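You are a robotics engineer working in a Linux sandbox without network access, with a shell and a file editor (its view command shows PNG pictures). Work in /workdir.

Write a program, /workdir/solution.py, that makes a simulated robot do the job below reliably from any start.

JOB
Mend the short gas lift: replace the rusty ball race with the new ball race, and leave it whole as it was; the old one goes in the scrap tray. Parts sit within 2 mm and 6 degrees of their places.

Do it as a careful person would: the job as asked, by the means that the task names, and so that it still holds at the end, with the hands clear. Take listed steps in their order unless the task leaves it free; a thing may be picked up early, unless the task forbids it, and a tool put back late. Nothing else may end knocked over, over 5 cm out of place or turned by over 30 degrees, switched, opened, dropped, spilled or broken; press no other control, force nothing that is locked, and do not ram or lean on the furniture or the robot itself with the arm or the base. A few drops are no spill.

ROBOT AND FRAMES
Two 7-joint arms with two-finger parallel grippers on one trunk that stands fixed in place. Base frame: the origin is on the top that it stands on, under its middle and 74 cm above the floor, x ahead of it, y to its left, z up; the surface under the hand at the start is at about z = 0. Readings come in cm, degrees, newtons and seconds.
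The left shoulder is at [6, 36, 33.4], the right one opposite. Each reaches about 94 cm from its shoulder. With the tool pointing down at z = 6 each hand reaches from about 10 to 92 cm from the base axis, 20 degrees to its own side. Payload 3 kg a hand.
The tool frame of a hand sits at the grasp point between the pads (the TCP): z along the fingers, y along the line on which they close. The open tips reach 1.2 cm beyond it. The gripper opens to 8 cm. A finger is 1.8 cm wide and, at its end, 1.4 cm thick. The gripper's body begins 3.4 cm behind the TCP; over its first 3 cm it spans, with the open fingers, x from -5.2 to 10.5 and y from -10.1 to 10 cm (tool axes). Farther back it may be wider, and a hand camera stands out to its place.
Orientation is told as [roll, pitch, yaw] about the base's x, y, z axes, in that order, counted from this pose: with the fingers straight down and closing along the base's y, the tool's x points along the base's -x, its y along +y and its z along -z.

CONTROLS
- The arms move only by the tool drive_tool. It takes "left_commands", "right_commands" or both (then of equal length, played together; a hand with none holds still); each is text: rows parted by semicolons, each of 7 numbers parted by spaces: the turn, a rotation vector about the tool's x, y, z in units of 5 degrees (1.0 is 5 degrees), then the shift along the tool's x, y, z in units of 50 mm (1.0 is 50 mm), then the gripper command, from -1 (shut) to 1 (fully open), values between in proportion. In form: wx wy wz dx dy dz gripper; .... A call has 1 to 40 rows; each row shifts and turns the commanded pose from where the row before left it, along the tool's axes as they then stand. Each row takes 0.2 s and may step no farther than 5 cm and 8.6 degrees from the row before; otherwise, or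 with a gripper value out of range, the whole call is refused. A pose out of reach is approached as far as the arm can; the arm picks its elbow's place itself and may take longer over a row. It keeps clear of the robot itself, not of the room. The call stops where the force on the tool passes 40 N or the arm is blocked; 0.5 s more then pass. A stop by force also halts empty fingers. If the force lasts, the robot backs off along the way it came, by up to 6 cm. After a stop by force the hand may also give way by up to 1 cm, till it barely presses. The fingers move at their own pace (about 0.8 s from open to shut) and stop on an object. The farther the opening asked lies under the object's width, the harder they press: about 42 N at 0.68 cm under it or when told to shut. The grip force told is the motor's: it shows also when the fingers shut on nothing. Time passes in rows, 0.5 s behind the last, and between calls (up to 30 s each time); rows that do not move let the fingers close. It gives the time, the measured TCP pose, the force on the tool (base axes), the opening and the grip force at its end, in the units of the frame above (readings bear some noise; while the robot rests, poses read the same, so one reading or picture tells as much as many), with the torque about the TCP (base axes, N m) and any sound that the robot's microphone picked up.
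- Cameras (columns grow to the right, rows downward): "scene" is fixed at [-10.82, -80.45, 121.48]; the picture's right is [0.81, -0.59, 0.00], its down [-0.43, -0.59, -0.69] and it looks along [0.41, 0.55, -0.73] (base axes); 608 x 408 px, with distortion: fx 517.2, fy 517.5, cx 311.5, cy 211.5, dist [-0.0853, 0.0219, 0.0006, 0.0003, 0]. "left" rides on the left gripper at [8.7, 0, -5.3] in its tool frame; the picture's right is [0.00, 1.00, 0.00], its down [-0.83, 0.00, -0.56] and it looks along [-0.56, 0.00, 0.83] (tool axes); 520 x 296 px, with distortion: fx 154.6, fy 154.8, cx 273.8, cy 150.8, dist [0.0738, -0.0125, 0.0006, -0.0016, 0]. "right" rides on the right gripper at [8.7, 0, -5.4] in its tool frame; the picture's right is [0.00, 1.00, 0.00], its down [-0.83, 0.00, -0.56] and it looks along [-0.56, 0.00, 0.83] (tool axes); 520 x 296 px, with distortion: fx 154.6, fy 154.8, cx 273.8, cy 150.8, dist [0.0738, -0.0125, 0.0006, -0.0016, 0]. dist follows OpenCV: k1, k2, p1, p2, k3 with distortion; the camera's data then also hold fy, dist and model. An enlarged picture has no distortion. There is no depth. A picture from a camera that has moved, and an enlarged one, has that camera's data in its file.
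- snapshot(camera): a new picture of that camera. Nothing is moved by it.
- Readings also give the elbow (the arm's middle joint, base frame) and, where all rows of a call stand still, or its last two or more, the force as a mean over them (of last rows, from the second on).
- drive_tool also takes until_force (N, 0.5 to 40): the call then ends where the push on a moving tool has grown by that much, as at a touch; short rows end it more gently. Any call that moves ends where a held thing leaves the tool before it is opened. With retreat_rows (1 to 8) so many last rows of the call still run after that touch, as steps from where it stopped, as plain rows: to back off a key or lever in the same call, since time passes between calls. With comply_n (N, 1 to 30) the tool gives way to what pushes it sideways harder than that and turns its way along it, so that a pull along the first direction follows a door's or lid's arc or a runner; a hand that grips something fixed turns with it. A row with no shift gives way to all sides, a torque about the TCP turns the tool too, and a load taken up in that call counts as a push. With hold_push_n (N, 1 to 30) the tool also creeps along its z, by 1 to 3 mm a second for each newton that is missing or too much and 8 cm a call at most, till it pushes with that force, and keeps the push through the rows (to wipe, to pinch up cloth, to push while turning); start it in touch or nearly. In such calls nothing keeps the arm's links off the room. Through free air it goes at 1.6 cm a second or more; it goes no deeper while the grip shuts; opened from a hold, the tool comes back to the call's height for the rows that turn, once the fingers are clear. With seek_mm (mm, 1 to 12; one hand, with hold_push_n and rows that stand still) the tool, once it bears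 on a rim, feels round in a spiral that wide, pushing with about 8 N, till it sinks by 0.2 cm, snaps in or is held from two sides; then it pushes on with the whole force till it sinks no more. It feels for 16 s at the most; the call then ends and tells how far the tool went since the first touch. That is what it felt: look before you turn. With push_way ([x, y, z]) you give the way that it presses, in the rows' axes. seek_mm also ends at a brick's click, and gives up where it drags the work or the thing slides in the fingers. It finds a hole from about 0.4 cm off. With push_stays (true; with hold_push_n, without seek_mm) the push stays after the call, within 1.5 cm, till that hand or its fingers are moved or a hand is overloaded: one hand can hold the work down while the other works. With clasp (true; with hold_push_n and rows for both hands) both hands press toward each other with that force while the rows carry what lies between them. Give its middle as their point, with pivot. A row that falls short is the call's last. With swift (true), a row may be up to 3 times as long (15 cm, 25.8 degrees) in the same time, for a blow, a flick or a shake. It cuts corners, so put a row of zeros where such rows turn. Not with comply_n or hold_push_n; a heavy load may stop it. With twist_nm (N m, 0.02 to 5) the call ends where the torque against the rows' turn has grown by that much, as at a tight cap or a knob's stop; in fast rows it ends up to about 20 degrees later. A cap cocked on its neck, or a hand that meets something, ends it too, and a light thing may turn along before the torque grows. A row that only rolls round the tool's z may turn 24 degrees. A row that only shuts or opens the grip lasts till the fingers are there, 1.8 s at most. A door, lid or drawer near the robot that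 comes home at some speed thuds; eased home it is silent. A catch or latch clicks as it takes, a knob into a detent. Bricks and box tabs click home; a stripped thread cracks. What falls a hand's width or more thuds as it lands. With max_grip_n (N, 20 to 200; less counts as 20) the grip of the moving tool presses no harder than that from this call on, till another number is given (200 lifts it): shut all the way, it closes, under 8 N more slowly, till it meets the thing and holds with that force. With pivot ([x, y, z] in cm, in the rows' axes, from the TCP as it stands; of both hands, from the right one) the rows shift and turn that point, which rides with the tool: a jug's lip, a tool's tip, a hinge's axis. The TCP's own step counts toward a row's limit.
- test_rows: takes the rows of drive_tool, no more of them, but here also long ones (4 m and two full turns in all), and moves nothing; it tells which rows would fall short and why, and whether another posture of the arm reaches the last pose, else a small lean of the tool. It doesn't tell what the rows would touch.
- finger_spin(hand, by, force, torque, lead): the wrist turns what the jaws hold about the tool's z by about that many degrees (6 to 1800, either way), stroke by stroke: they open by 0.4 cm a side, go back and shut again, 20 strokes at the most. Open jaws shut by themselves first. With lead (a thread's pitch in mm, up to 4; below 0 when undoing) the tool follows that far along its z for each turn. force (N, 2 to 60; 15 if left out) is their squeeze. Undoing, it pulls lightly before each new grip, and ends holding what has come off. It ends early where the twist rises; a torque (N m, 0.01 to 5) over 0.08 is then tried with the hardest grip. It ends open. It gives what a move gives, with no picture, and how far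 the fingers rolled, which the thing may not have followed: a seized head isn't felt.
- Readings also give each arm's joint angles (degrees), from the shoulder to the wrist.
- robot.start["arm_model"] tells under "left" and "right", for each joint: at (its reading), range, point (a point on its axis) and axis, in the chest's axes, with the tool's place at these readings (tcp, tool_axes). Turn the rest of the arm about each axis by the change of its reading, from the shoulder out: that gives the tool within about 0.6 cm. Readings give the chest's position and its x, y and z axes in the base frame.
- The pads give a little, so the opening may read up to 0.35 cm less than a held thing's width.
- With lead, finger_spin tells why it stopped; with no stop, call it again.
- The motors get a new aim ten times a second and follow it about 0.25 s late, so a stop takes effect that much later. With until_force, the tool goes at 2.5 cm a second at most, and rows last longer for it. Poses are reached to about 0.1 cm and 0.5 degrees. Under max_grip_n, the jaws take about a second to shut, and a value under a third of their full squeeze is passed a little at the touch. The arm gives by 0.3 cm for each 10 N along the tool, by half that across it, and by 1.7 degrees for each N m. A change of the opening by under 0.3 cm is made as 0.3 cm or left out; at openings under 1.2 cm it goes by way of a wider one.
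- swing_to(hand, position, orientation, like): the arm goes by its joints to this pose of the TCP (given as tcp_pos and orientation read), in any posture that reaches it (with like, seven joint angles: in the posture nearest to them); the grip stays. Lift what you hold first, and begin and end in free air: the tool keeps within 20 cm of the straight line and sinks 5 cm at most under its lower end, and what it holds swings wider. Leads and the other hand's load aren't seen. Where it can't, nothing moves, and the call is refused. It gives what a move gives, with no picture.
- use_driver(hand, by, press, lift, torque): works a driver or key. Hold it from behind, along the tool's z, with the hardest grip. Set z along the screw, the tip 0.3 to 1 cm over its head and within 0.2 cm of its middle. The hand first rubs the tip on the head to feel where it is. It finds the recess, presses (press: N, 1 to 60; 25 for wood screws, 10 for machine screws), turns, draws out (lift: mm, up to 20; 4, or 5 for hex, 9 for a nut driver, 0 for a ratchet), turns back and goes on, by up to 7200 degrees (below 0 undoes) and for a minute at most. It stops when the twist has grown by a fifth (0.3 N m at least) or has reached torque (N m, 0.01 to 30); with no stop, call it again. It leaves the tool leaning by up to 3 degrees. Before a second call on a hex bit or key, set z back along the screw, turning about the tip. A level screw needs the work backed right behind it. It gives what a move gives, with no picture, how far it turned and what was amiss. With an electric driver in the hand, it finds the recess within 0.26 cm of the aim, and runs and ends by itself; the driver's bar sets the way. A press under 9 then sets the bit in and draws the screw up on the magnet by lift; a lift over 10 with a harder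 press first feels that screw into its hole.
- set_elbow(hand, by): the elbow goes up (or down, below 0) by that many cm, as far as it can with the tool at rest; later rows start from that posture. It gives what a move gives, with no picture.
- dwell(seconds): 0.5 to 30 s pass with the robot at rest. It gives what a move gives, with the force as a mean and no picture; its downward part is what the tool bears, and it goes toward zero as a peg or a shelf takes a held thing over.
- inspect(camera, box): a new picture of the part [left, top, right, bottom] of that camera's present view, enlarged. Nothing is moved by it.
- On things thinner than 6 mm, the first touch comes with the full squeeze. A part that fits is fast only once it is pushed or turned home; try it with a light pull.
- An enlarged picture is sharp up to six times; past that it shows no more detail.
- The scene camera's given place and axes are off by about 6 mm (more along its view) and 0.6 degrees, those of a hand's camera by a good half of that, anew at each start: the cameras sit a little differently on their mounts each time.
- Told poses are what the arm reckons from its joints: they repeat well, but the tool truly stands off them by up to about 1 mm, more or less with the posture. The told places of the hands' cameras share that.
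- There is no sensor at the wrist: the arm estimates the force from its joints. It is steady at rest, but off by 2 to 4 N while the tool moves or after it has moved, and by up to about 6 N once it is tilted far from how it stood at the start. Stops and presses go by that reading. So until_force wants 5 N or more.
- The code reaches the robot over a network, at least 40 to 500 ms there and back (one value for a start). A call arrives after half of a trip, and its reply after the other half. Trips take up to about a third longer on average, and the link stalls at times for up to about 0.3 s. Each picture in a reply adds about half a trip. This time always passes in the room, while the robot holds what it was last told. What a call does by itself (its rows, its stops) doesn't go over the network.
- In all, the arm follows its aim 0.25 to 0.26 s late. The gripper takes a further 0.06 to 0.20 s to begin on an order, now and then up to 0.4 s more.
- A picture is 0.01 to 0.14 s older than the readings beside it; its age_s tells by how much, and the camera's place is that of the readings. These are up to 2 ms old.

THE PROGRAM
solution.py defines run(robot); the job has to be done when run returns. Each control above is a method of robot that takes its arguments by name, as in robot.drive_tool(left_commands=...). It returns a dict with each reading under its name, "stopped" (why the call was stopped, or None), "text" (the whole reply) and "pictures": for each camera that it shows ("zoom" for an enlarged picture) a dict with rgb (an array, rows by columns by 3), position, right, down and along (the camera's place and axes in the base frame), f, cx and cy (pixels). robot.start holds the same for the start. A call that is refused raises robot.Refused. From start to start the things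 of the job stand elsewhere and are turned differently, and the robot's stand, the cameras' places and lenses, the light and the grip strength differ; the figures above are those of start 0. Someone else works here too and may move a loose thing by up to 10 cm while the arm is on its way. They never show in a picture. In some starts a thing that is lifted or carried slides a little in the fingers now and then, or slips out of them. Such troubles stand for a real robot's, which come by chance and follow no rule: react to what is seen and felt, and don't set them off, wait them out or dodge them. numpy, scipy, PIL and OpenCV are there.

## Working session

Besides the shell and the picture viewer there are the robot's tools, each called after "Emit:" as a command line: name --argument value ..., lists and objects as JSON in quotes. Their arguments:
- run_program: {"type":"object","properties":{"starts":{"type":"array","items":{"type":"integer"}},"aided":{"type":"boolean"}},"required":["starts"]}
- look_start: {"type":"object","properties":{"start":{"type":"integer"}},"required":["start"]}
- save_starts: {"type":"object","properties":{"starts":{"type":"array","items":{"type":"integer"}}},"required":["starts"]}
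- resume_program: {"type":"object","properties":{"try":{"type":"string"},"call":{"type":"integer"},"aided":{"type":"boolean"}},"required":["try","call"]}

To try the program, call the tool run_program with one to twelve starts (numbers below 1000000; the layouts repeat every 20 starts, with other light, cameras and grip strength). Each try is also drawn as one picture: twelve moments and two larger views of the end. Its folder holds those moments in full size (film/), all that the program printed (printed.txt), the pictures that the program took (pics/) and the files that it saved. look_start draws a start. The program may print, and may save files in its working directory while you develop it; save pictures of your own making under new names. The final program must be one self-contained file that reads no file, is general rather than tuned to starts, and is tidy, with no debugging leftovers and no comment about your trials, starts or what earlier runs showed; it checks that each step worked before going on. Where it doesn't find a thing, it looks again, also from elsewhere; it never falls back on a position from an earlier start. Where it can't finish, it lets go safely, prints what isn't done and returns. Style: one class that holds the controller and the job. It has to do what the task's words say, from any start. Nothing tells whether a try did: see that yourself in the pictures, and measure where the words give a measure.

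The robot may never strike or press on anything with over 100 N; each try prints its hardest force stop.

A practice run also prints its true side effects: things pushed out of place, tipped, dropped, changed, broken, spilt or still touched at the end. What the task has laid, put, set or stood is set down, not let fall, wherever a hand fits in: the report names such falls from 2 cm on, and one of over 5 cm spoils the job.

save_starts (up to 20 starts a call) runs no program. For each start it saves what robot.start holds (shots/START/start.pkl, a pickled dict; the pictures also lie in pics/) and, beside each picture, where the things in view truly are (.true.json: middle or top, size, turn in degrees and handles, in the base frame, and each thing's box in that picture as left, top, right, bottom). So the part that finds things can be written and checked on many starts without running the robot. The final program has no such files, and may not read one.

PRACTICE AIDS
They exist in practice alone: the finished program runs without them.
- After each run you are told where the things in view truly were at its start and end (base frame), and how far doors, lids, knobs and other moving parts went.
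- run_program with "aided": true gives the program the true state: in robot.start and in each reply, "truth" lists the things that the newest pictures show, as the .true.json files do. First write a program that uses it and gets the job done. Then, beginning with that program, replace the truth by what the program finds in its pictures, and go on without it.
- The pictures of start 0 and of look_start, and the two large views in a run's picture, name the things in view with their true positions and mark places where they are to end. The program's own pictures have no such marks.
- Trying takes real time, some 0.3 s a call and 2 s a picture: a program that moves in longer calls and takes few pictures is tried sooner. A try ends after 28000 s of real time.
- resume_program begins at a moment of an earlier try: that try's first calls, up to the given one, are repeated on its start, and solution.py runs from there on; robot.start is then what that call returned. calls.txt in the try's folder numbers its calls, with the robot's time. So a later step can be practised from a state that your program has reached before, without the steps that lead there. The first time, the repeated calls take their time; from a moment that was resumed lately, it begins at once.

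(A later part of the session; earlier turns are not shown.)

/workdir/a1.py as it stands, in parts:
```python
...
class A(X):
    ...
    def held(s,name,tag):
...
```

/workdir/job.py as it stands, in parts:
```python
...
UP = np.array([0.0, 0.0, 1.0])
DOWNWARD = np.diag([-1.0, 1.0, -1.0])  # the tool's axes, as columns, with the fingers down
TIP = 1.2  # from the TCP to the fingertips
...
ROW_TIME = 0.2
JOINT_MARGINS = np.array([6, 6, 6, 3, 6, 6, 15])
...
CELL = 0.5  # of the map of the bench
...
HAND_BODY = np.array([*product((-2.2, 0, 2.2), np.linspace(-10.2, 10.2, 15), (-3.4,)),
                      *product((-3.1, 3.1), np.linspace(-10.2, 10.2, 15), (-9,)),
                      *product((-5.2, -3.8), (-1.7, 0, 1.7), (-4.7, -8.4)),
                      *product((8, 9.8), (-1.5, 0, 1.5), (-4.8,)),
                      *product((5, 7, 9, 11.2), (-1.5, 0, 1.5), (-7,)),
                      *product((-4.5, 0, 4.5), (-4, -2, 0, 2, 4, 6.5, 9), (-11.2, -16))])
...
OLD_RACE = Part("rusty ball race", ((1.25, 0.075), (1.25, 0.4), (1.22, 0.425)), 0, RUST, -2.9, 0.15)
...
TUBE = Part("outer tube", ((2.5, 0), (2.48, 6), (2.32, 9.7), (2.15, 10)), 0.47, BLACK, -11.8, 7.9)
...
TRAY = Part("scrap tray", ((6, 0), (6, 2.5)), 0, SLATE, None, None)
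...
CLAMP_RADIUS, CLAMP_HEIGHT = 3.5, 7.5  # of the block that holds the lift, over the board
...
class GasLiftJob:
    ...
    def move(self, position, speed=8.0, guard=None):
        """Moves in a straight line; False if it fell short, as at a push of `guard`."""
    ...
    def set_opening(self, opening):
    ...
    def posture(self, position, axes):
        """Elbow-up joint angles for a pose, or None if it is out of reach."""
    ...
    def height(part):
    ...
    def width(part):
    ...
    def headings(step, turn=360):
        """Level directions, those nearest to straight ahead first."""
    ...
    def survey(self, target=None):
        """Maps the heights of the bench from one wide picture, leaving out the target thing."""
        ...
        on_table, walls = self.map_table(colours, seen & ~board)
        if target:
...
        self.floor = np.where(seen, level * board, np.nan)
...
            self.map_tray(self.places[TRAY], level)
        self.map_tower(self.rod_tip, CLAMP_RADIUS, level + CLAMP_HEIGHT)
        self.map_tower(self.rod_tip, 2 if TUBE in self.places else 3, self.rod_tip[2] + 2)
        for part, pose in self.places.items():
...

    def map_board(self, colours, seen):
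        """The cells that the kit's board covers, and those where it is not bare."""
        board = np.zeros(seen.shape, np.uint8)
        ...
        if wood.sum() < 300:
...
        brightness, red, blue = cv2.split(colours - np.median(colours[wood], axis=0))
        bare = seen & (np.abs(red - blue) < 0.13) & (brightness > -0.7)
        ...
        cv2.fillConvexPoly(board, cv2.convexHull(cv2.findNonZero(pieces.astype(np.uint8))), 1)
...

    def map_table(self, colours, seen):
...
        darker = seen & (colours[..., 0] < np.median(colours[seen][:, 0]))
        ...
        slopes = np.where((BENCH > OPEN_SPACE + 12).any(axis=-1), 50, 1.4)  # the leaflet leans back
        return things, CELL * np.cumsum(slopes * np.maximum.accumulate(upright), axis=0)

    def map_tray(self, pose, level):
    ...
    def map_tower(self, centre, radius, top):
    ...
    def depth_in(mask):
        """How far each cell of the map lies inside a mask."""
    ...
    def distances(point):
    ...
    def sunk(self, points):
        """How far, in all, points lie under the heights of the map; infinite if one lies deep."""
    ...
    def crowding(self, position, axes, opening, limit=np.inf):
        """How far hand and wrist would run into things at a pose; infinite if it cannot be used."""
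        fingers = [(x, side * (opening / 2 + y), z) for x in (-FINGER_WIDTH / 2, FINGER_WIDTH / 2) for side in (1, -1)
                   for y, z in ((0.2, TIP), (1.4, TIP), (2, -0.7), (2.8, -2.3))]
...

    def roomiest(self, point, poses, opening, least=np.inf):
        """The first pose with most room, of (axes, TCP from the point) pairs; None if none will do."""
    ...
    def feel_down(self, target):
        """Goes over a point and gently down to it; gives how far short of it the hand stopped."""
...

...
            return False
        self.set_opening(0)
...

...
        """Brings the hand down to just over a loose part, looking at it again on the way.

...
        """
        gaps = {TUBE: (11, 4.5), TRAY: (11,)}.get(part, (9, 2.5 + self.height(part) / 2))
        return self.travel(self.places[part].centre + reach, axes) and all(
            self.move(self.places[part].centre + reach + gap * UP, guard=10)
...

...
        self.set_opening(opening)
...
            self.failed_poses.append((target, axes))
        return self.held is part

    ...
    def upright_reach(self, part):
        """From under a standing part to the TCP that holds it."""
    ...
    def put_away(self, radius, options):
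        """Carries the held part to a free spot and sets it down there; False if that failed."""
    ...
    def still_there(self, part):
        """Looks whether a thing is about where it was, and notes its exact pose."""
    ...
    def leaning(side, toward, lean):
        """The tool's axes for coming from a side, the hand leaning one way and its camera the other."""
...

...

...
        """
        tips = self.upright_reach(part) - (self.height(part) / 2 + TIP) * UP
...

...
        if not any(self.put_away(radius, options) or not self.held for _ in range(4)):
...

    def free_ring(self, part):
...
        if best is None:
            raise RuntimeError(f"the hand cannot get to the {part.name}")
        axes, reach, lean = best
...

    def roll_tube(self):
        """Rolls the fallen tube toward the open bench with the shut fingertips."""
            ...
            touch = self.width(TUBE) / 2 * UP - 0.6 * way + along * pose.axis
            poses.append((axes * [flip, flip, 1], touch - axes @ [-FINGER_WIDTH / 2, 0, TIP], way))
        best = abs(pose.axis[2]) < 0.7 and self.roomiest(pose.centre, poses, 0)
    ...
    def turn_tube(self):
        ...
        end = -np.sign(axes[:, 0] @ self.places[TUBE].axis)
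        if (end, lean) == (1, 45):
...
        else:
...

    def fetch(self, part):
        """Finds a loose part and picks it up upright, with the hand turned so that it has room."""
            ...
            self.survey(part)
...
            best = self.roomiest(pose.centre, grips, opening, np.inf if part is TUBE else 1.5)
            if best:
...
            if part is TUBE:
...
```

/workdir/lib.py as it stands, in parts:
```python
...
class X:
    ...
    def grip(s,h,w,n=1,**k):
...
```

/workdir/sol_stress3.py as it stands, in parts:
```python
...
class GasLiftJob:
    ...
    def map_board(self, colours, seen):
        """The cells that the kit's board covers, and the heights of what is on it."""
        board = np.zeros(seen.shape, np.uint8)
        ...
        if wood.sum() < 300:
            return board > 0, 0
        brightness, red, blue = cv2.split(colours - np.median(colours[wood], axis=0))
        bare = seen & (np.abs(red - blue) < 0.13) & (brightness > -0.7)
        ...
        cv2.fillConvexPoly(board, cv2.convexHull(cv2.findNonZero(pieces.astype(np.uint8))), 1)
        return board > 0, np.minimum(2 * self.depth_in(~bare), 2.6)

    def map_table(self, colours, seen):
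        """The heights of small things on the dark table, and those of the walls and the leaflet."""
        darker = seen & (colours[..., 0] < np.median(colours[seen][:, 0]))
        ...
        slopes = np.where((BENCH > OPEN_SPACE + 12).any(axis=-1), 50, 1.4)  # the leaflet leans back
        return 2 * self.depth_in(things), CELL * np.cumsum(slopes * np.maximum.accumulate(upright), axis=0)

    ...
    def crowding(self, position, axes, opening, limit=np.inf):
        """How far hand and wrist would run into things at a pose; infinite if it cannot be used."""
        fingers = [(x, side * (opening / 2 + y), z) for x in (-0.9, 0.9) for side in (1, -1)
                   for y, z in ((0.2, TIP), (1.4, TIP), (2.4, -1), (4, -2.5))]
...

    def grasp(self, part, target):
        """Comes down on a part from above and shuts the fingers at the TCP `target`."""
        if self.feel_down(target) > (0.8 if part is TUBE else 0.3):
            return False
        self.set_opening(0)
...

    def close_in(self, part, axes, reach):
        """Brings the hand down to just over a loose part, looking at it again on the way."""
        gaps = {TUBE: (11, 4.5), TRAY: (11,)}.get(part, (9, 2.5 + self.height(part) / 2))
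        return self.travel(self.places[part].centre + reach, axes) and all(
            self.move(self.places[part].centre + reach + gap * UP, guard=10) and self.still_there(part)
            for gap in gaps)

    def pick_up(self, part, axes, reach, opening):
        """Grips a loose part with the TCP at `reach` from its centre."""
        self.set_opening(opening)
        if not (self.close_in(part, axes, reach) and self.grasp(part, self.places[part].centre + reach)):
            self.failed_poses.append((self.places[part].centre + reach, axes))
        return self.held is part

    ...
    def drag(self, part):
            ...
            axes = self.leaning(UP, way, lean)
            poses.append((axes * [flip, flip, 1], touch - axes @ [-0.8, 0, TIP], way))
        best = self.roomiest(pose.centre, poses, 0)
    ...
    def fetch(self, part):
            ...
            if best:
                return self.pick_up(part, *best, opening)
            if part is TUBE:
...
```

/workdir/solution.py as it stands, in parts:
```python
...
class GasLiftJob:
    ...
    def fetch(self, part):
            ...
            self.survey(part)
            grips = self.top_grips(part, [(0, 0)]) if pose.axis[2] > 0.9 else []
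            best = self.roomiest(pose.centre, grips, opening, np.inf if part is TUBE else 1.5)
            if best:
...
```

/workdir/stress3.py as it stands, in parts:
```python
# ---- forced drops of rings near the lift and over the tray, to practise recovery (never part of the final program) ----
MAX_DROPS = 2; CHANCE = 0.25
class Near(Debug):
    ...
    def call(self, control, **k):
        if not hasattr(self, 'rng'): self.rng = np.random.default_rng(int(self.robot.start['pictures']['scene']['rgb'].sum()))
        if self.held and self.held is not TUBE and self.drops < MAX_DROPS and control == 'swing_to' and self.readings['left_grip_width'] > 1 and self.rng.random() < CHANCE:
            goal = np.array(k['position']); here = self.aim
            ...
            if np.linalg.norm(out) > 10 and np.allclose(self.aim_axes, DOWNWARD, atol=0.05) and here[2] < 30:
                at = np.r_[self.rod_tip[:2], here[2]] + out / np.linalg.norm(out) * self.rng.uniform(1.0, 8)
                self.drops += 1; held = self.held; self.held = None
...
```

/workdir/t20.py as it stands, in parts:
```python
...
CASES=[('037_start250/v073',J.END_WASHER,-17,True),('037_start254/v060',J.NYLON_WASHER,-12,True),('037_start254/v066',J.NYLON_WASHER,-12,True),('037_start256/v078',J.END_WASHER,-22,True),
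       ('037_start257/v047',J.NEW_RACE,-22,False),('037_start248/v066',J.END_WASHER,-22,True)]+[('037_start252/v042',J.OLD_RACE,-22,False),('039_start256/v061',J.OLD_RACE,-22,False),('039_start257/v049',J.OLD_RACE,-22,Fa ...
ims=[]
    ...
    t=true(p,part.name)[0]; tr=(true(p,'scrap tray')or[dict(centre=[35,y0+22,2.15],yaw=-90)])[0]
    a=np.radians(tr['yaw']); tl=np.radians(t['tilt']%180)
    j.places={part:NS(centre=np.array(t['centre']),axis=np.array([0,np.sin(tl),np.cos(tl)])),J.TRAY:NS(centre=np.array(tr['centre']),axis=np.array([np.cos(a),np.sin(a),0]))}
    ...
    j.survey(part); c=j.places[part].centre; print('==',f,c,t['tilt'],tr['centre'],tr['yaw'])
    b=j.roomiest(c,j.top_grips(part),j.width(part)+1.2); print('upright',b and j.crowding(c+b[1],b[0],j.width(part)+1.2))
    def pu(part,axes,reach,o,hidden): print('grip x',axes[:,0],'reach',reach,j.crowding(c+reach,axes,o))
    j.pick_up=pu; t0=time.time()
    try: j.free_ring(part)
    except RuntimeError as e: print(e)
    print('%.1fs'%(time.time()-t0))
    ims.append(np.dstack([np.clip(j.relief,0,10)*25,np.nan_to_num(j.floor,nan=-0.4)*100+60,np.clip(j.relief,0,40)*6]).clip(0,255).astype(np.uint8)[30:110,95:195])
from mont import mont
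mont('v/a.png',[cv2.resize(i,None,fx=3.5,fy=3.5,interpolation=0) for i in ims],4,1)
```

```bash
cd /workdir && python - <<'E'
s=open('job.py').read()
def rep(a,b,n=1):
    global s
    assert s.count(a)==n,(s.count(a),a)
    s=s.replace(a,b)
a=s.index('        self.floor = np.where(seen, level * board, np.nan)'); b=s.index('        self.map_tower(self.rod_tip, CLAMP_RADIUS')
s=s[:a]+'''        if target:
            reach = np.hypot(self.width(target), self.height(target)) / 2 + 0.6
            seen &= self.distances(self.places[target].centre) > reach
        things = seen & np.where(board, on_board, on_table)
        heights = 2 * things * cv2.dilate(self.depth_in(things), np.ones((5, 5)))  # as high as wide
        self.floor = np.where(seen, level * board, np.nan)
        self.relief = np.maximum(np.where(board, level + np.minimum(heights, 2.1), heights), walls)
        if target is not TRAY:
            self.map_tray(self.places[TRAY], level)
'''+s[b:]
rep('"""The cells that the kit\'s board covers, and the heights of what is on it."""','"""The cells that the kit\'s board covers, and those where it is not bare."""')
rep("            return board > 0, 0\n","            return board > 0, seen\n")
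rep("        return board > 0, np.minimum(2 * self.depth_in(~bare), 2.6)\n","        return board > 0, ~bare\n")
rep('"""The heights of small things on the dark table, and those of the walls and the leaflet."""','"""The cells where the dark table is not bare, and the heights of the walls and the leaflet."""')
rep("return 2 * self.depth_in(things), CELL *","return things, CELL *")

rep('''    def grasp(self, part, target):
        """Comes down on a part from above and shuts the fingers at the TCP `target`."""
        if self.feel_down(target) > (0.8 if part is TUBE else 0.3):
''','''    def grasp(self, part, target, play=0):
        """Comes down on a part and shuts the fingers at the TCP `target`, or at a touch within `play` of it."""
        if self.feel_down(target - play * UP) > (0.8 if part is TUBE else 0.3) + 1.5 * play:
''')
rep('''    def close_in(self, part, axes, reach):
        """Brings the hand down to just over a loose part, looking at it again on the way."""
''','''    def close_in(self, part, axes, reach, hidden=False):
        """Brings the hand down to just over a loose part, looking at it again on the way.

        False if the hand fell short or the part was not seen, unless that may be hidden.
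        """
''')
rep('''            self.move(self.places[part].centre + reach + gap * UP, guard=10) and self.still_there(part)
            for gap in gaps)
''','''            self.move(self.places[part].centre + reach + gap * UP, guard=10)
            and (self.still_there(part) or hidden) for gap in gaps)
''')
rep('''    def pick_up(self, part, axes, reach, opening):
        """Grips a loose part with the TCP at `reach` from its centre."""
        self.set_opening(opening)
        if not (self.close_in(part, axes, reach) and self.grasp(part, self.places[part].centre + reach)):
            self.failed_poses.append((self.places[part].centre + reach, axes))
''','''    def pick_up(self, part, axes, reach, opening, hidden=False):
        """Grips a loose part with the TCP at `reach` from its centre; by feel if it may be hidden."""
        self.set_opening(opening)
        over = self.close_in(part, axes, reach, hidden)
        target = self.places[part].centre + reach
        if not (over and self.grasp(part, target, 0.4 if hidden else 0)):
            self.failed_poses.append((target, axes))
''')
a=s.index('    def top_grips(self'); b=s.index('    def roll_tube(self')
s=s[:a]+'''    def top_grips(self, part, lean=0, along=0):
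        """The tool's axes, and the TCP from a part's centre, to take it from above at each heading.

        The lowest corners of leaning fingertips meet its middle; else the place `along` them does.
        """
        tips = self.upright_reach(part) - (self.height(part) / 2 + TIP) * UP
        contact = [along - FINGER_WIDTH / 2 * np.sign(lean), 0, TIP]
        turns = [self.leaning(UP, heading, lean) for heading in self.headings(15)]
        return [(axes, tips - axes @ contact, lean) for axes in turns]

    def shift_held(self, radius, grips, next_grips, lift):
        """Sets the held part down by one of the grips, where the next grip will have room too."""
        options = [[(axes, reach + lift * UP) for axes, reach, _ in pair] for pair in zip(grips, next_grips)]
        if not any(self.put_away(radius, options) or not self.held for _ in range(4)):
            raise RuntimeError(f"the {self.held.name} could not be set down")

    def free_ring(self, part):
        """Picks up a ring that is hemmed in or lies askew as best it can, and lays it in the open."""
        pose, opening = self.places[part], self.width(part) + 0.8
        grips = [grip for along in (0, 0.5, -0.5) for grip in self.top_grips(part, 0, along)]
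        grips += [grip for lean in (20, -20, 40, -30, 50, -40, 60) for grip in self.top_grips(part, lean)]
        best = self.roomiest(pose.centre, [grip for grip in grips if abs(grip[0][:, 1] @ pose.axis) < 0.2], opening)
        if best is None:
            raise RuntimeError(f"the hand cannot get to the {part.name}")
        axes, reach, lean = best
        if self.pick_up(part, axes, reach, opening, hidden=True):
            self.shift_held(self.width(part) / 2 + 1.3, self.top_grips(part, np.clip(lean, -25, 45)),
                            self.top_grips(part), self.height(part) / 2)

'''+s[b:]
a=s.index("        if (end, lean) == (1, 45):"); b=s.index('    def fetch(self')
s=s[:a]+'''        if (end, lean) == (1, 45):
            sides = self.headings(30)
            self.shift_held(3.3, [self.tube_grip(UP, side, 1, 45) for side in sides],
                            self.top_grips(TUBE)[:1] * len(sides), half)
        else:
            grips, next_grips = ([self.tube_grip(axis, UP, *way) for axis in self.headings(30)]
                                 for way in ((end, lean), (1, 45)))
            self.shift_held(half + 1, grips, next_grips, self.width(TUBE) / 2)

'''+s[b:]
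rep('''            grips = self.top_grips(part, [(0, 0)]) if pose.axis[2] > 0.9 else []
''','''            grips = self.top_grips(part) if pose.axis[2] > 0.9 else []
''')
rep("return self.pick_up(part, *best, opening)","return self.pick_up(part, *best[:2], opening)")
rep('''TIP = 1.2  # from the TCP to the fingertips
''','''TIP = 1.2  # from the TCP to the fingertips
FINGER_WIDTH = 1.8
''')
rep("for x in (-0.9, 0.9) for side in (1, -1)","for x in (-FINGER_WIDTH / 2, FINGER_WIDTH / 2) for side in (1, -1)")
rep("axes @ [-0.8, 0, TIP], way))","axes @ [-FINGER_WIDTH / 2, 0, TIP], way))")
open('job.py','w').write(s)
t=open('t20.py').read()
t=t.replace("j.top_grips(part,[(0,0)])","j.top_grips(part)").replace("def pu(part,axes,reach,o):","def pu(part,axes,reach,o,hidden):")
t=t.replace("+[(a,J.OLD_RACE,-22,False) for a in sys.argv[1:]]","+[('037_start252/v042',J.OLD_RACE,-22,False),('039_start256/v061',J.OLD_RACE,-22,False),('039_start257/v049',J.OLD_RACE,-22,False),('039_start254/v108',J.END_WASHER,-12,True),('039_start248/v071',J.CAP,-22,True)]")
t=t.replace("tl=np.radians(t['tilt'])","tl=np.radians(t['tilt']%180)").replace("ims],3,1)","ims],4,1)").replace("fx=4,fy=4","fx=3.5,fy=3.5")
open('t20.py','w').write(t)
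E
ls runs/039_start256/map06* runs/039_start257/map04* runs/039_start254/map10* runs/039_start248/map07*; python t20.py
```

```text
runs/039_start248/map071.png
runs/039_start248/map075.png
runs/039_start248/map079.png
runs/039_start254/map100.png
runs/039_start254/map108.png
runs/039_start256/map063.png
== 037_start250/v073 [ 30.2 -12.    2.7] 0 [35.0, 5.0, 2.2] -90.0
upright None
the hand cannot get to the end washer
0.6s
== 037_start254/v060 [31.8 -6.1  2.7] 0 [32.9, 4.2, 2.2] -98.0
upright None
grip x [-0.    0.87 -0.5 ] reach [ 0.   -0.18  1.37] 0.0
0.3s
== 037_start254/v066 [31.8 -5.   2. ] 35 [32.9, 7.4, 2.2] -98.0
upright None
grip x [-0.    0.87 -0.5 ] reach [ 0.   -0.18  1.37] 0.0
0.3s
== 037_start256/v078 [ 30.9 -16.6   2.7] 0 [35.2, 1.3, 2.2] -96.0
upright None
grip x [-0.22  0.84 -0.5 ] reach [ 0.05 -0.17  1.32] 0.0
0.2s
== 037_start257/v047 [ 28.8 -17.5   2.9] 10 [35.0, 0.0, 2.2] -90.0
upright None
grip x [-0.66  0.66 -0.34] reach [ 0.31 -0.31  1.22] 0.0
0.2s
== 037_start248/v066 [ 29.3 -17.4   2.7] 0 [26.6, 0.6, 2.2] -5.0
upright None
grip x [-0.22  0.84 -0.5 ] reach [ 0.05 -0.17  1.32] 0.0
0.2s
== 037_start252/v042 [32.2 -7.3  1.2] 180 [35.0, 0.0, 2.2] -90.0
upright 0.0
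grip x [-0.38 -0.66  0.64] reach [0.04 0.07 1.28] 0.7259646051284632
0.3sls: cannot access 'runs/039_start257/map04*': No such file or directory
Traceback (most recent call last):
  File "/workdir/t20.py", line 12, in <module>
    t=true(p,part.name)[0]; tr=(true(p,'scrap tray')or[dict(centre=[35,y0+22,2.15],yaw=-90)])[0]
      ~~~~~~~~~~~~~~~~~^^^
IndexError: list index out of range
```

View /workdir/v/a.png

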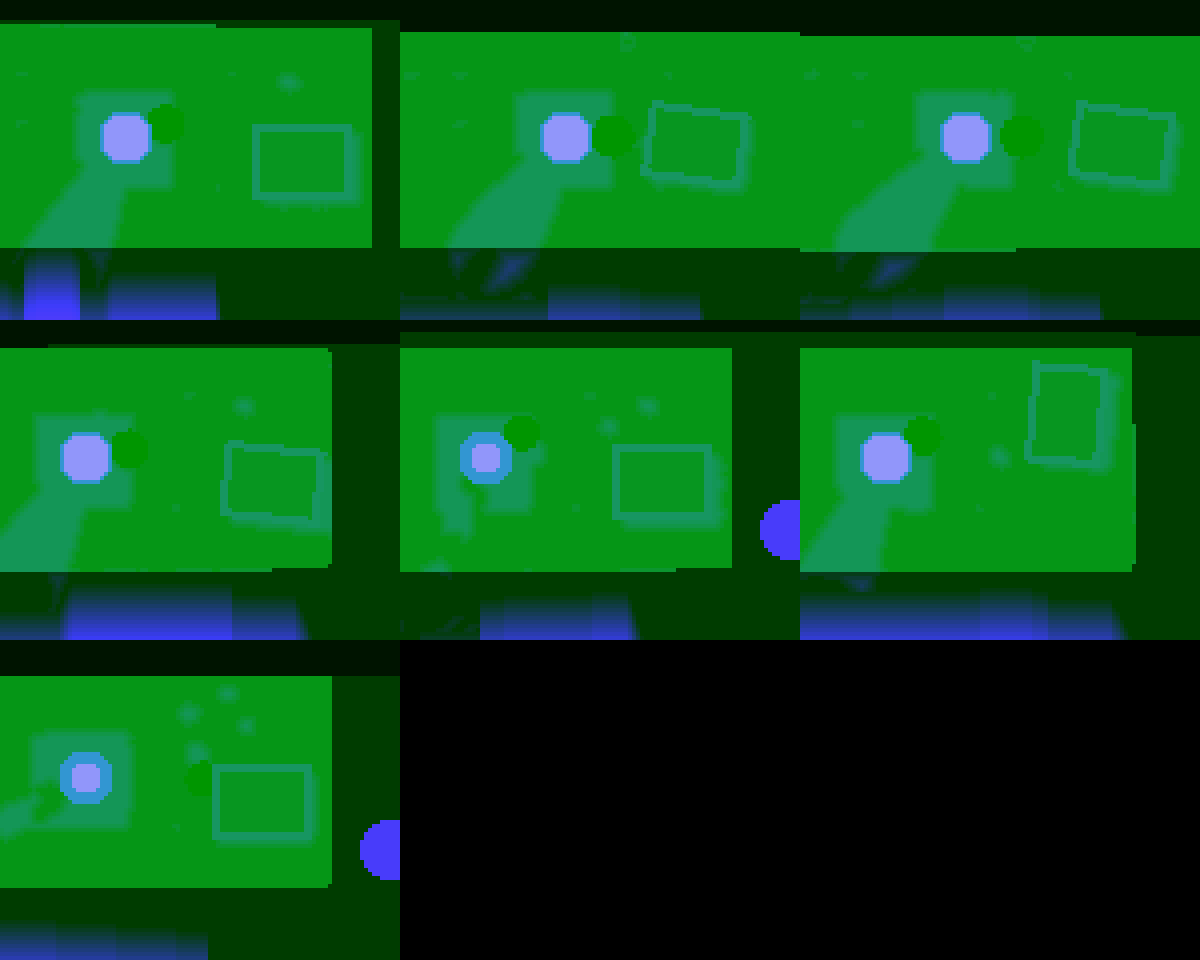

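```bash
cd /workdir && ls runs/039_start257/map* | tail -2 && sed -i "s#039_start256/v061#039_start256/v063#; s#039_start257/v049#039_start257/v$(ls runs/039_start257/map* | tail -1 | sed 's/.*map//; s/.png//')#" t20.py && cat >> t20.py <<'E'
E
python - <<'E'
t=open('/workdir/t20.py').read()
t=t.replace("    except RuntimeError as e: print(e)\n","""    except RuntimeError as e:
        print(e)
        for lean in (-30,-40,50,60):
            for axes,reach,_ in j.top_grips(part,lean):
                o=j.width(part)+0.8; fingers=np.array([(x,s*(o/2+y),z) for x in (-.9,.9) for s in (1,-1) for y,z in ((0.2,1.2),(1.4,1.2),(2,-.7),(2.8,-2.3))])
                b,f_=j.sunk(c+reach+J.HAND_BODY@axes.T),j.sunk(c+reach+fingers@axes.T)
                if b<99 or f_<99 and 0: print('   ',lean,(-axes[:,2]).round(2),'body %.1f fingers %.1f'%(b,f_),[(lambda a:a is not None and a.round().astype(int).tolist())(j.posture(np.r_[(c+reach)[:2],h],axes)) for h in (36.5,4)])
""")
open('/workdir/t20.py','w').write(t)
E
python t20.py
```

```text
runs/039_start257/map035.png
runs/039_start257/map051.png
== 037_start250/v073 [ 30.2 -12.    2.7] 0 [35.0, 5.0, 2.2] -90.0
upright None
the hand cannot get to the end washer
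    -40 [-0.62  0.17  0.77] body 0.0 fingers inf [[70, -12, 0, 135, -50, 43, 88], False]
    -40 [-0.56  0.32  0.77] body 0.0 fingers inf [[65, -14, 0, 139, -49, 30, 73], False]
    -40 [-0.45  0.45  0.77] body 0.0 fingers inf [[62, -15, 0, 143, -40, 17, 51], False]
    -40 [-0.32  0.56  0.77] body 0.0 fingers 0.0 [[62, -16, 0, 147, -10, 9, 11], False]
    -40 [-0.17  0.62  0.77] body 0.0 fingers 0.0 [[65, -15, 0, 145, 30, 12, -37], False]
    -40 [-0.    0.64  0.77] body 0.0 fingers 0.0 [[63, -15, 0, 141, 46, 24, -65], False]
    -40 [0.17 0.62 0.77] body 0.0 fingers inf [[59, -13, 0, 137, 50, 37, -82], [61, 29, 0, 129, 108, 28, -146]]
    -40 [0.32 0.56 0.77] body 1.2 fingers inf [[55, -10, 0, 131, 49, 51, -95], [58, 30, 0, 128, 89, 34, -143]]
    50 [0.54 0.54 0.64] body 0.0 fingers inf [[49, -4, 0, 126, 56, 68, 67], [52, 33, 0, 123, 77, 51, 30]]
    50 [-0.2   0.74  0.64] body 0.0 fingers 0.0 [False, False]
    50 [-0.38  0.66  0.64] body 0.0 fingers 0.0 [[54, -14, 0, 147, -55, -6, -129], False]
    50 [-0.74  0.2   0.64] body 0.0 fingers inf [[72, -12, 0, 137, -65, 45, -78], [71, 30, 0, 130, -106, 41, -26]]
    50 [-0.77 -0.    0.64] body 0.0 fingers inf [[76, -7, 0, 130, -59, 60, -71], [74, 32, 0, 126, -87, 47, -29]]
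    60 [0.75 0.43 0.5 ] body 0.4 fingers inf [[44, 5, 0, 116, 57, 87, 55], [47, 40, 0, 114, 65, 69, 27]]
    60 [0.61 0.61 0.5 ] body 0.0 fingers inf [[46, -2, 0, 126, 65, 73, 60], [48, 37, 0, 122, 80, 61, 25]]
    60 [0.43 0.75 0.5 ] body 0.0 fingers inf [[49, -9, 0, 135, 74, 58, 64], [50, 33, 0, 128, 98, 55, 21]]
    60 [0.22 0.84 0.5 ] body 0.0 fingers 0.0 [False, False]
    60 [0.   0.87 0.5 ] body 0.0 fingers 0.0 [False, False]
    60 [-0.22  0.84  0.5 ] body 0.0 fingers 0.0 [False, False]
    60 [-0.43  0.75  0.5 ] body 0.0 fingers 0.0 [[69, -11, 0, 155, 18, -26, -192], False]
    60 [-0.61  0.61  0.5 ] body 0.0 fingers 0.0 [[60, -15, 0, 141, -110, 13, -62], False]
    60 [-0.75  0.43  0.5 ] body 0.0 fingers inf [[67, -15, 0, 142, -91, 32, -68], False]
    60 [-0.84  0.22  0.5 ] body 0.0 fingers inf [[74, -12, 0, 138, -79, 49, -66], [75, 32, 0, 131, -109, 53, -19]]
    60 [-0.87 -0.    0.5 ] body 0.0 fingers inf [[79, -6, 0, 131, -70, 65, -62], [78, 35, 0, 125, -90, 58, -23]]
1.8s
== 037_start254/v060 [31.8 -6.1  2.7] 0 [32.9, 4.2, 2.2] -98.0
upright None
grip x [-0.    0.87 -0.5 ] reach [ 0.   -0.18  1.37] 0.0
0.3s
== 037_start254/v066 [31.8 -5.   2. ] 35 [32.9, 7.4, 2.2] -98.0
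upright None
grip x [-0.    0.87 -0.5 ] reach [ 0.   -0.18  1.37] 0.0
0.3s
== 037_start256/v078 [ 30.9 -16.6   2.7] 0 [35.2, 1.3, 2.2] -96.0
upright None
grip x [-0.22  0.84 -0.5 ] reach [ 0.05 -0.17  1.32] 0.0
0.2s
== 037_start257/v047 [ 28.8 -17.5   2.9] 10 [35.0, 0.0, 2.2] -90.0
upright None
grip x [-0.66  0.66 -0.34] reach [ 0.31 -0.31  1.22] 0.0
0.1s
== 037_start248/v066 [ 29.3 -17.4   2.7] 0 [26.6, 0.6, 2.2] -5.0
upright None
grip x [-0.22  0.84 -0.5 ] reach [ 0.05 -0.17  1.32] 0.0
0.1s
== 037_start252/v042 [32.2 -7.3  1.2] 180 [35.0, 0.0, 2.2] -90.0
upright 0.0
grip x [-0.38 -0.66  0.64] reach [0.04 0.07 1.28] 0.7259646051284632
0.3s
== 039_start256/v063 [ 32.5 -17.4   2.8] 0 [35.0, 0.0, 2.2] -90.0
upright None
grip x [ 0.2   0.74 -0.64] reach [0.02 0.08 1.28] 0.0
0.2s
== 039_start257/v051 [ 36.  -24.1   2.8] 0 [35.0, 0.0, 2.2] -90.0
upright None
the hand cannot get to the rusty ball race
    -30 [ 0.13 -0.48  0.87] body 0.0 fingers inf [False, [65, 66, 0, 54, -5, 89, -189]]
    -30 [0.43 0.25 0.87] body 0.0 fingers inf [[56, 22, 0, 86, 31, 76, -103], [58, 47, 0, 93, 42, 49, -122]]
    -30 [ 0.43 -0.25  0.87] body 0.0 fingers inf [[57, 55, 3, 27, 15, 123, -145], [59, 62, 0, 63, 14, 82, -156]]
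    -30 [ 0.48 -0.13  0.87] body 0.0 fingers inf [[57, 42, 0, 51, 21, 109, -135], [58, 58, 0, 71, 21, 75, -146]]
    -40 [-0.   -0.64  0.77] body 0.0 fingers inf [False, False]
    -40 [ 0.17 -0.62  0.77] body 0.0 fingers inf [False, False]
    -40 [ 0.32 -0.56  0.77] body 0.0 fingers inf [False, False]
    -40 [0.45 0.45 0.77] body 0.0 fingers inf [[54, 17, 0, 96, 44, 66, -99], [57, 46, 0, 98, 61, 46, -126]]
    -40 [ 0.45 -0.45  0.77] body 0.0 fingers inf [False, False]
    -40 [0.56 0.32 0.77] body 0.0 fingers inf [[53, 24, 0, 86, 40, 80, -108], [55, 50, 0, 90, 50, 57, -130]]
    -40 [ 0.56 -0.32  0.77] body 0.0 fingers 0.0 [False, [57, 82, 1, 27, 18, 107, -153]]
    -40 [0.62 0.17 0.77] body 0.0 fingers inf [[53, 31, 0, 73, 37, 93, -116], [55, 54, 0, 81, 41, 67, -134]]
    -40 [ 0.62 -0.17  0.77] body 0.0 fingers inf [False, [56, 67, 0, 55, 25, 90, -146]]
    -40 [0.64 0.   0.77] body 0.0 fingers inf [[53, 41, 0, 56, 33, 107, -124], [55, 60, 0, 69, 32, 79, -140]]
    50 [ 0.74 -0.2   0.64] body 0.0 fingers 0.0 [False, False]
    50 [ 0.66 -0.38  0.64] body 0.0 fingers 0.0 [False, False]
    50 [0.66 0.38 0.64] body 0.0 fingers inf [[50, 25, 0, 86, 49, 84, 68], [52, 53, 0, 87, 57, 65, 45]]
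    50 [ 0.54 -0.54  0.64] body 0.0 fingers inf [False, False]
    50 [0.54 0.54 0.64] body 0.0 fingers inf [[52, 18, 0, 98, 55, 69, 74], [54, 48, 0, 96, 70, 54, 46]]
    50 [ 0.2  -0.74  0.64] body 0.0 fingers inf [False, False]
    50 [ 0.   -0.77  0.64] body 0.0 fingers inf [False, False]
    50 [-0.2  -0.74  0.64] body 0.0 fingers inf [False, False]
    60 [0.87 0.   0.5 ] body 0.0 fingers inf [[48, 60, 0, 30, 52, 125, 66], [50, 82, 0, 35, 43, 106, 45]]
    60 [ 0.84 -0.22  0.5 ] body 0.0 fingers 0.0 [False, False]
    60 [0.84 0.22 0.5 ] body 0.0 fingers inf [[48, 38, 0, 67, 53, 104, 62], [49, 65, 0, 66, 51, 87, 43]]
    60 [ 0.75 -0.43  0.5 ] body 0.0 fingers 0.0 [False, False]
    60 [0.75 0.43 0.5 ] body 0.7 fingers inf [[48, 27, 0, 86, 58, 88, 64], [50, 57, 0, 83, 63, 74, 42]]
    60 [ 0.61 -0.61  0.5 ] body 0.0 fingers 0.0 [False, False]
    60 [0.61 0.61 0.5 ] body 1.4 fingers inf [[50, 19, 0, 99, 65, 73, 67], [51, 51, 0, 94, 76, 62, 40]]
    60 [ 0.43 -0.75  0.5 ] body 0.0 fingers inf [False, False]
    60 [0.43 0.75 0.5 ] body 3.1 fingers inf [[53, 12, 0, 109, 73, 57, 70], [53, 46, 0, 103, 93, 53, 36]]
    60 [ 0.22 -0.84  0.5 ] body 0.0 fingers inf [False, False]
    60 [ 0.   -0.87  0.5 ] body 0.0 fingers inf [False, False]
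    60 [-0.22 -0.84  0.5 ] body 0.0 fingers inf [False, False]
    60 [-0.43 -0.75  0.5 ] body 3.2 fingers inf [False, False]
2.6s
== 039_start254/v108 [31.8 -3.1  1.1] 180 [32.9, 4.1, 2.2] -98.0
upright 2.4700000000000024
grip x [-0.2  -0.74  0.64] reach [0.02 0.08 1.33] 1.8404801632024066
0.4s
== 039_start248/v071 [ 33.1 -14.    1.7] 0 [26.7, 0.1, 2.2] -8.0
upright 3.050000000000007
grip x [-0.  1.  0.] reach [-0.    0.5   0.65] 0.0
0.2s
```

```bash
cd /workdir && python - <<'E'
from tr import j
import numpy as np, job as J
print(j.robot.start['arm_model']['left']['range'])
E
sed -i 's/for lean in (20, -20, 40, -30, 50, -40, 60)/for lean in (20, -20, 40, -30, 50, -35, -42, 60)/; s/2 if TUBE in self.places else 3, self.rod_tip/2 if TUBE in self.places else 2.9, self.rod_tip/' job.py
cat > t22.py <<'E'
"""Which ring places around the lift can be gripped."""
import pickle,numpy as np,cv2,job as J,sys,time,glob
from types import SimpleNamespace as NS
from tr import j,view
v,p=view('runs/037_start256/v078'); j.look=lambda *a:v; j.rod_tip=np.array([32,-22,22.3]); j.aim=np.array(p['tcp']); j.aim_axes=J.DOWNWARD
part=J.END_WASHER
for tube_on in (True,False):
  for dx in (-9,-7.5,-5.5,-4.2,-2.5,0,2.5,4.2,5.5,7.5,9):
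    row=''
    for dy in (-9,-7.5,-5.5,-4.5,-2.5,0,2.5,4.5,5.5,7.5,9):
        if abs(dx)<4 and abs(dy)<4: row+='     .'; continue
        z=2.7 if max(abs(dx),abs(dy))<6 else 1.1
        j.places={part:NS(centre=np.array([32+dx,-22+dy,z]),axis=J.UP),J.TRAY:NS(centre=np.array([35.2,1.3,2.2]),axis=np.array([0.1,0.995,0]))}
        if not tube_on: j.places[J.TUBE]=NS(centre=np.array([41,16,5.9]),axis=J.UP)
        j.survey(part); c=j.places[part].centre; res=[]
        if j.roomiest(c,j.top_grips(part),4,1.5): row+='     U'; continue
        j.pick_up=lambda part,axes,reach,o,hidden: res.append((round(np.degrees(np.arcsin(axes[2,0]))),j.crowding(c+reach,axes,o)))
        try: j.free_ring(part); row+='%5d'%res[0][0]+('*' if res[0][1]>1 else ' ')
        except RuntimeError: row+='     X'
    print('%5.1f'%dx,row,flush=True)
  print()
E
timeout 570 python t22.py
```

```text
[[-164.0, 164.0], [-99.0, 99.0], [-164.0, 164.0], [6.0, 174.0], [-164.0, 164.0], [-33.0, 179.0], [-209.0, 119.0]]
 -9.0    20    20    20    20      U     U     U     U     U     U     U
 -7.5    40    40    40    40    40    50    40      U     U     U     U
 -5.5    50    40    40    40    50    50   -30    20     0      U     U
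 -4.2    50    50    40    50    60    60    60   -30    20      U     U
 -2.5    50*   50*   50    60      .     .     .  -30   -30   -20      U
  0.0    50*   50*     X     X     .     .     .     X  -30   -35      U
  2.5    50*   40*     X     X     .     .     .  -30   -30   -20      U
  4.2    60*  -30*   40   -30   -35   -42*  -35   -30    20      U     U
  5.5    40*   40*  -20   -20   -30   -30   -30    20     0      U     U
  7.5    40*   20*   40*   40*   40*   40*    0*     U     U     U     U
  9.0    40*   40*   40*   40*   40*   40*    0      U     U     U     U

 -9.0    20    20    20      U     U     U     U     U     U     U     U
 -7.5    20    20    20      U     U   50      U     U     U     U     U
 -5.5    20    40    40      U  -20   -20   -20      U     U     U     U
 -4.2    20    50    40    40    50    50    50    20     0      U     U
 -2.5    50*   50*   40    50      .     .     .  -30   -20      U     U
  0.0    50*   50*     X     X     .     .     .  -30   -20   -35      U
  2.5    50*   40*     X     X     .     .     .  -30   -20      U     U
  4.2    40*  -30*   20   -30   -35   -42*  -30    20     0      U     U
  5.5    40*   40*   20    20   -20   -20   -20      U     U     U     U
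  7.5    40*   20*   20*   40*   40*   40*    0*     U     U     U     U
  9.0    40*   40*   40*   40*   40*   40*    0      U     U     U     U
```

```bash
cd /workdir && python - <<'E'
s=open('stress3.py').read()
s=s.replace("MAX_DROPS = 2; CHANCE = 0.25","MAX_DROPS = 4; CHANCE = 0.45")
s=s.replace("if self.held and self.held is not TUBE and","if self.held and self.held is not TUBE and (self.scrapped or self.held is OLD_RACE) and")
s=s.replace("self.rng.uniform(1.0, 8)","self.rng.uniform(2.5, 9)")
open('stress3.py','w').write(s)
E
cat job.py dbg.py stress3.py > solution.py && python -c "import solution"
```

```text
(no output)
```

Emit:
run_program --starts '[260,261,262,263,265,267,268,274]' --aided true

```text
start 260: the program ran to its end; ended at 595 s after 389 calls; force stops 0; side effects: none; picture: runs/041_start260/film.png
truly, at the start (base frame, cm): new ball race middle [24.0, -9.0, 2.0], turned -90.0 degrees; outer tube middle [32.0, -22.0, 15.5], turned -90.0 degrees; nylon washer middle [32.0, -22.0, 20.6], turned -90.0 degrees; end washer middle [32.0, -22.0, 21.0], turned -90.0 degrees; retaining cap middle [32.0, -22.0, 22.0], turned -90.0 degrees; lift scrap top [35.0, 0.0, 1.3], turned -90.0 degrees
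truly, at the end (base frame, cm): outer tube middle [32.0, -22.0, 15.5], turned -90.0 degrees; nylon washer middle [32.0, -22.0, 20.6], turned -90.0 degrees; end washer middle [32.0, -22.1, 21.0], turned -90.0 degrees; retaining cap middle [32.0, -22.0, 22.0], turned -45.0 degrees; rusty ball race middle [35.5, 0.0, 1.6], turned -90.0 degrees; lift scrap top [35.0, 0.0, 1.3], turned -90.0 degrees; scrap tray middle [35.0, 0.0, 2.2], turned -90.0 degrees

start 261: the program ran to its end; ended at 866 s after 469 calls; force stops 0; side effects: none; picture: runs/041_start261/film.png
truly, at the start (base frame, cm): new ball race middle [24.0, -9.0, 2.0], turned -90.0 degrees; outer tube middle [32.0, -22.0, 15.5], turned -90.0 degrees; nylon washer middle [32.0, -22.0, 20.6], turned -90.0 degrees; end washer middle [32.0, -22.0, 21.0], turned -90.0 degrees; retaining cap middle [32.0, -22.0, 22.0], turned -90.0 degrees; lift scrap top [35.0, 0.0, 1.3], turned -90.0 degrees; gas lift leaflet middle [59.5, -26.7, 13.3], turned -86.0 degrees; scrap tray middle [35.0, 0.0, 2.2], turned -90.0 degrees
truly, at the end (base frame, cm): outer tube middle [32.1, -22.0, 15.5], turned -90.0 degrees; nylon washer middle [32.0, -22.0, 20.6], turned 157.0 degrees; retaining cap middle [25.3, -2.0, 1.7], turned -104.0 degrees; rusty ball race middle [35.6, 0.1, 1.6], turned 90.0 degrees; lift scrap top [35.0, 0.4, 1.3], turned -92.0 degrees

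start 262: the program ran to its end; ended at 296 s after 208 calls; force stops 0; side effects: none; picture: runs/041_start262/film.png
truly, at the start (base frame, cm): new ball race middle [24.0, -9.0, 2.0], turned -90.0 degrees; outer tube middle [32.0, -22.0, 15.5], turned -90.0 degrees; nylon washer middle [32.0, -22.0, 20.6], turned -90.0 degrees; end washer middle [32.0, -22.0, 21.0], turned -90.0 degrees; retaining cap middle [32.0, -22.0, 22.0], turned -90.0 degrees; lift scrap top [35.0, 0.0, 1.3], turned -90.0 degrees
truly, at the end (base frame, cm): rubber bumper middle [32.0, -22.0, 18.5], turned -91.0 degrees; thrust washer middle [32.0, -22.0, 19.3], turned -91.0 degrees; new ball race middle [32.0, -22.0, 19.7], turned -91.0 degrees; thrust washer middle [30.8, -17.4, 2.7], turned -87.0 degrees; outer tube middle [41.5, 17.0, 5.0], turned -90.0 degrees; nylon washer middle [26.0, 5.5, 1.1], turned -111.0 degrees; end washer middle [22.4, 1.5, 1.1], turned -82.0 degrees; retaining cap middle [25.4, -2.0, 1.7], turned -90.0 degrees; rusty ball race middle [35.5, 0.0, 1.6], turned -73.0 degrees; lift scrap top [35.0, 0.0, 1.3], turned -90.0 degrees; clamped gas spring middle [32.0, -22.0, 11.6], turned -90.0 degrees; gas lift kit board middle [32.0, -22.0, 1.3], turned -90.0 degrees

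start 263: the program ran to its end; ended at 1746 s after 1183 calls; force stops 0; side effects: none; picture: runs/041_start263/film.png
truly, at the start (base frame, cm): new ball race middle [24.0, -9.0, 2.0], turned -90.0 degrees; outer tube middle [32.0, -22.0, 15.5], turned -90.0 degrees; nylon washer middle [32.0, -22.0, 20.6], turned -90.0 degrees; end washer middle [32.0, -22.0, 21.0], turned -90.0 degrees; retaining cap middle [32.0, -22.0, 22.0], turned -90.0 degrees; lift scrap top [35.0, 0.0, 1.3], turned -90.0 degrees
truly, at the end (base frame, cm): new ball race middle [32.1, -22.1, 19.6], turned 0.0 degrees; outer tube middle [32.1, -22.1, 15.5], turned -90.0 degrees; nylon washer middle [32.1, -22.2, 20.6], turned -90.0 degrees; end washer middle [32.1, -22.2, 21.0], turned -90.0 degrees; retaining cap middle [25.9, 0.0, 1.7], turned 68.0 degrees; rusty ball race middle [35.5, 0.0, 1.6], turned -130.0 degrees; lift scrap top [35.0, 0.0, 1.3], turned -90.0 degrees; scrap tray middle [35.0, 0.0, 2.2], turned -90.0 degrees

start 265: the program ran to its end; ended at 706 s after 407 calls; force stops 0; side effects: none; picture: runs/041_start265/film.png
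truly, at the start (base frame, cm): new ball race middle [24.0, -4.0, 2.0], turned -90.0 degrees; outer tube middle [32.0, -17.0, 15.5], turned -90.0 degrees; nylon washer middle [32.0, -17.0, 20.6], turned -90.0 degrees; end washer middle [32.0, -17.0, 21.0], turned -90.0 degrees; retaining cap middle [32.0, -17.0, 22.0], turned -90.0 degrees; lift scrap top [35.0, 5.0, 1.3], turned -90.0 degrees; gas lift leaflet middle [58.9, -12.1, 13.3], turned -92.0 degrees; scrap tray middle [35.0, 5.0, 2.2], turned -90.0 degrees
truly, at the end (base frame, cm): outer tube middle [32.0, -17.0, 15.5], turned -90.0 degrees; nylon washer middle [32.0, -17.0, 20.6], turned -91.0 degrees; end washer middle [32.0, -17.0, 21.0], turned -90.0 degrees; retaining cap middle [32.0, -17.0, 22.0], turned -90.0 degrees; rusty ball race middle [34.8, 5.1, 1.6], turned 152.0 degrees; lift scrap top [35.0, 5.0, 1.3], turned -90.0 degrees; scrap tray middle [35.0, 5.0, 2.2], turned -90.0 degrees; teal t-shirt middle [14.2, -93.0, 5.1], its own corners (two of the hem, then the upper outer ends) [[16.9, -83.4, 0.2], [15.1, -88.2, 0.1], [4.6, -83.3, 1.3], [9.5, -84.9, 0.5]], the middle of its top edge [14.5, -96.5, 9.0], 12% lying open

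start 267: the program ran to its end; ended at 847 s after 492 calls; force stops 0; side effects: none; picture: runs/041_start267/film.png
truly, at the start (base frame, cm): new ball race middle [24.0, -4.0, 2.0], turned -90.0 degrees; outer tube middle [32.0, -17.0, 15.5], turned -90.0 degrees; nylon washer middle [32.0, -17.0, 20.6], turned -90.0 degrees; end washer middle [32.0, -17.0, 21.0], turned -90.0 degrees; retaining cap middle [32.0, -17.0, 22.0], turned -90.0 degrees; lift scrap top [35.0, 5.0, 1.3], turned -90.0 degrees; gas lift leaflet middle [57.9, -27.4, 13.3], turned -89.0 degrees; scrap tray middle [35.0, 5.0, 2.2], turned -90.0 degrees
truly, at the end (base frame, cm): outer tube middle [32.1, -17.0, 15.5], turned -74.0 degrees; end washer middle [22.0, 6.5, 1.1], turned -90.0 degrees; retaining cap middle [25.0, 3.0, 1.7], turned -90.0 degrees; rusty ball race middle [35.5, 5.0, 1.6], turned -90.0 degrees; lift scrap top [35.0, 5.0, 1.3], turned -90.0 degrees; teal t-shirt middle [14.2, -93.0, 5.1], its own corners (two of the hem, then the upper outer ends) [[16.9, -83.4, 0.2], [15.1, -88.2, 0.1], [4.6, -83.3, 1.3], [9.5, -84.9, 0.5]], the middle of its top edge [14.5, -96.5, 9.0], 12% lying open

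start 268: the program ran to its end; ended at 263 s after 169 calls; force stops 0; side effects: lift race worn was dropped, not set down; picture: runs/041_start268/film.png
truly, at the start (base frame, cm): new ball race middle [24.0, -9.0, 2.0], turned -90.0 degrees; outer tube middle [32.0, -22.0, 15.5], turned -90.0 degrees; nylon washer middle [32.0, -22.0, 20.6], turned -90.0 degrees; end washer middle [32.0, -22.0, 21.0], turned -90.0 degrees; retaining cap middle [32.0, -22.0, 22.0], turned -90.0 degrees; lift scrap top [26.8, 0.0, 1.3], turned -8.0 degrees; gas lift leaflet middle [58.3, -15.5, 13.3], turned -89.0 degrees
truly, at the end (base frame, cm): thrust washer middle [32.0, -22.0, 19.3], turned -90.0 degrees; new ball race middle [24.0, -9.0, 2.0], turned -90.0 degrees; thrust washer middle [41.5, 5.0, 1.1], turned -89.0 degrees; outer tube middle [42.5, -9.5, 5.9], turned -90.0 degrees; nylon washer middle [36.5, 5.5, 1.1], turned -89.0 degrees; end washer middle [37.0, 0.0, 1.1], turned -90.0 degrees; retaining cap middle [34.4, -5.5, 1.7], turned -90.0 degrees; rusty ball race middle [31.4, -19.2, 6.7], turned -90.0 degrees; lift scrap top [26.8, 0.0, 1.3], turned -8.0 degrees

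start 274: the program ran to its end; ended at 893 s after 544 calls; force stops 1, the hardest at 41 N; side effects: none; picture: runs/041_start274/film.png
truly, at the start (base frame, cm): new ball race middle [24.0, 1.0, 2.0], turned -90.0 degrees; outer tube middle [32.0, -12.0, 15.5], turned -90.0 degrees; nylon washer middle [32.0, -12.0, 20.6], turned -90.0 degrees; end washer middle [32.0, -12.0, 21.0], turned -90.0 degrees; retaining cap middle [32.0, -12.0, 22.0], turned -90.0 degrees; lift scrap top [32.9, 4.1, 1.3], turned -98.0 degrees
truly, at the end (base frame, cm): outer tube middle [32.0, -12.0, 15.5], turned -90.0 degrees; nylon washer middle [32.1, -12.0, 20.6], turned 143.0 degrees; end washer middle [32.0, -12.0, 21.0], turned -90.0 degrees; retaining cap middle [32.0, -12.0, 22.0], turned -90.0 degrees; rusty ball race middle [32.9, 4.5, 1.6], turned 38.0 degrees; lift scrap top [32.9, 4.4, 1.3], turned -98.0 degrees; scrap tray middle [32.9, 4.4, 2.2], turned -98.0 degrees; clamped gas spring middle [32.0, -12.0, 11.6], turned -90.0 degrees; teal t-shirt middle [14.2, -88.0, 5.1], its own corners (two of the hem, then the upper outer ends) [[16.9, -78.4, 0.2], [15.0, -83.2, 0.1], [4.6, -78.3, 1.3], [9.5, -79.9, 0.5]], the middle of its top edge [14.4, -91.5, 9.0], 12% lying open
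```

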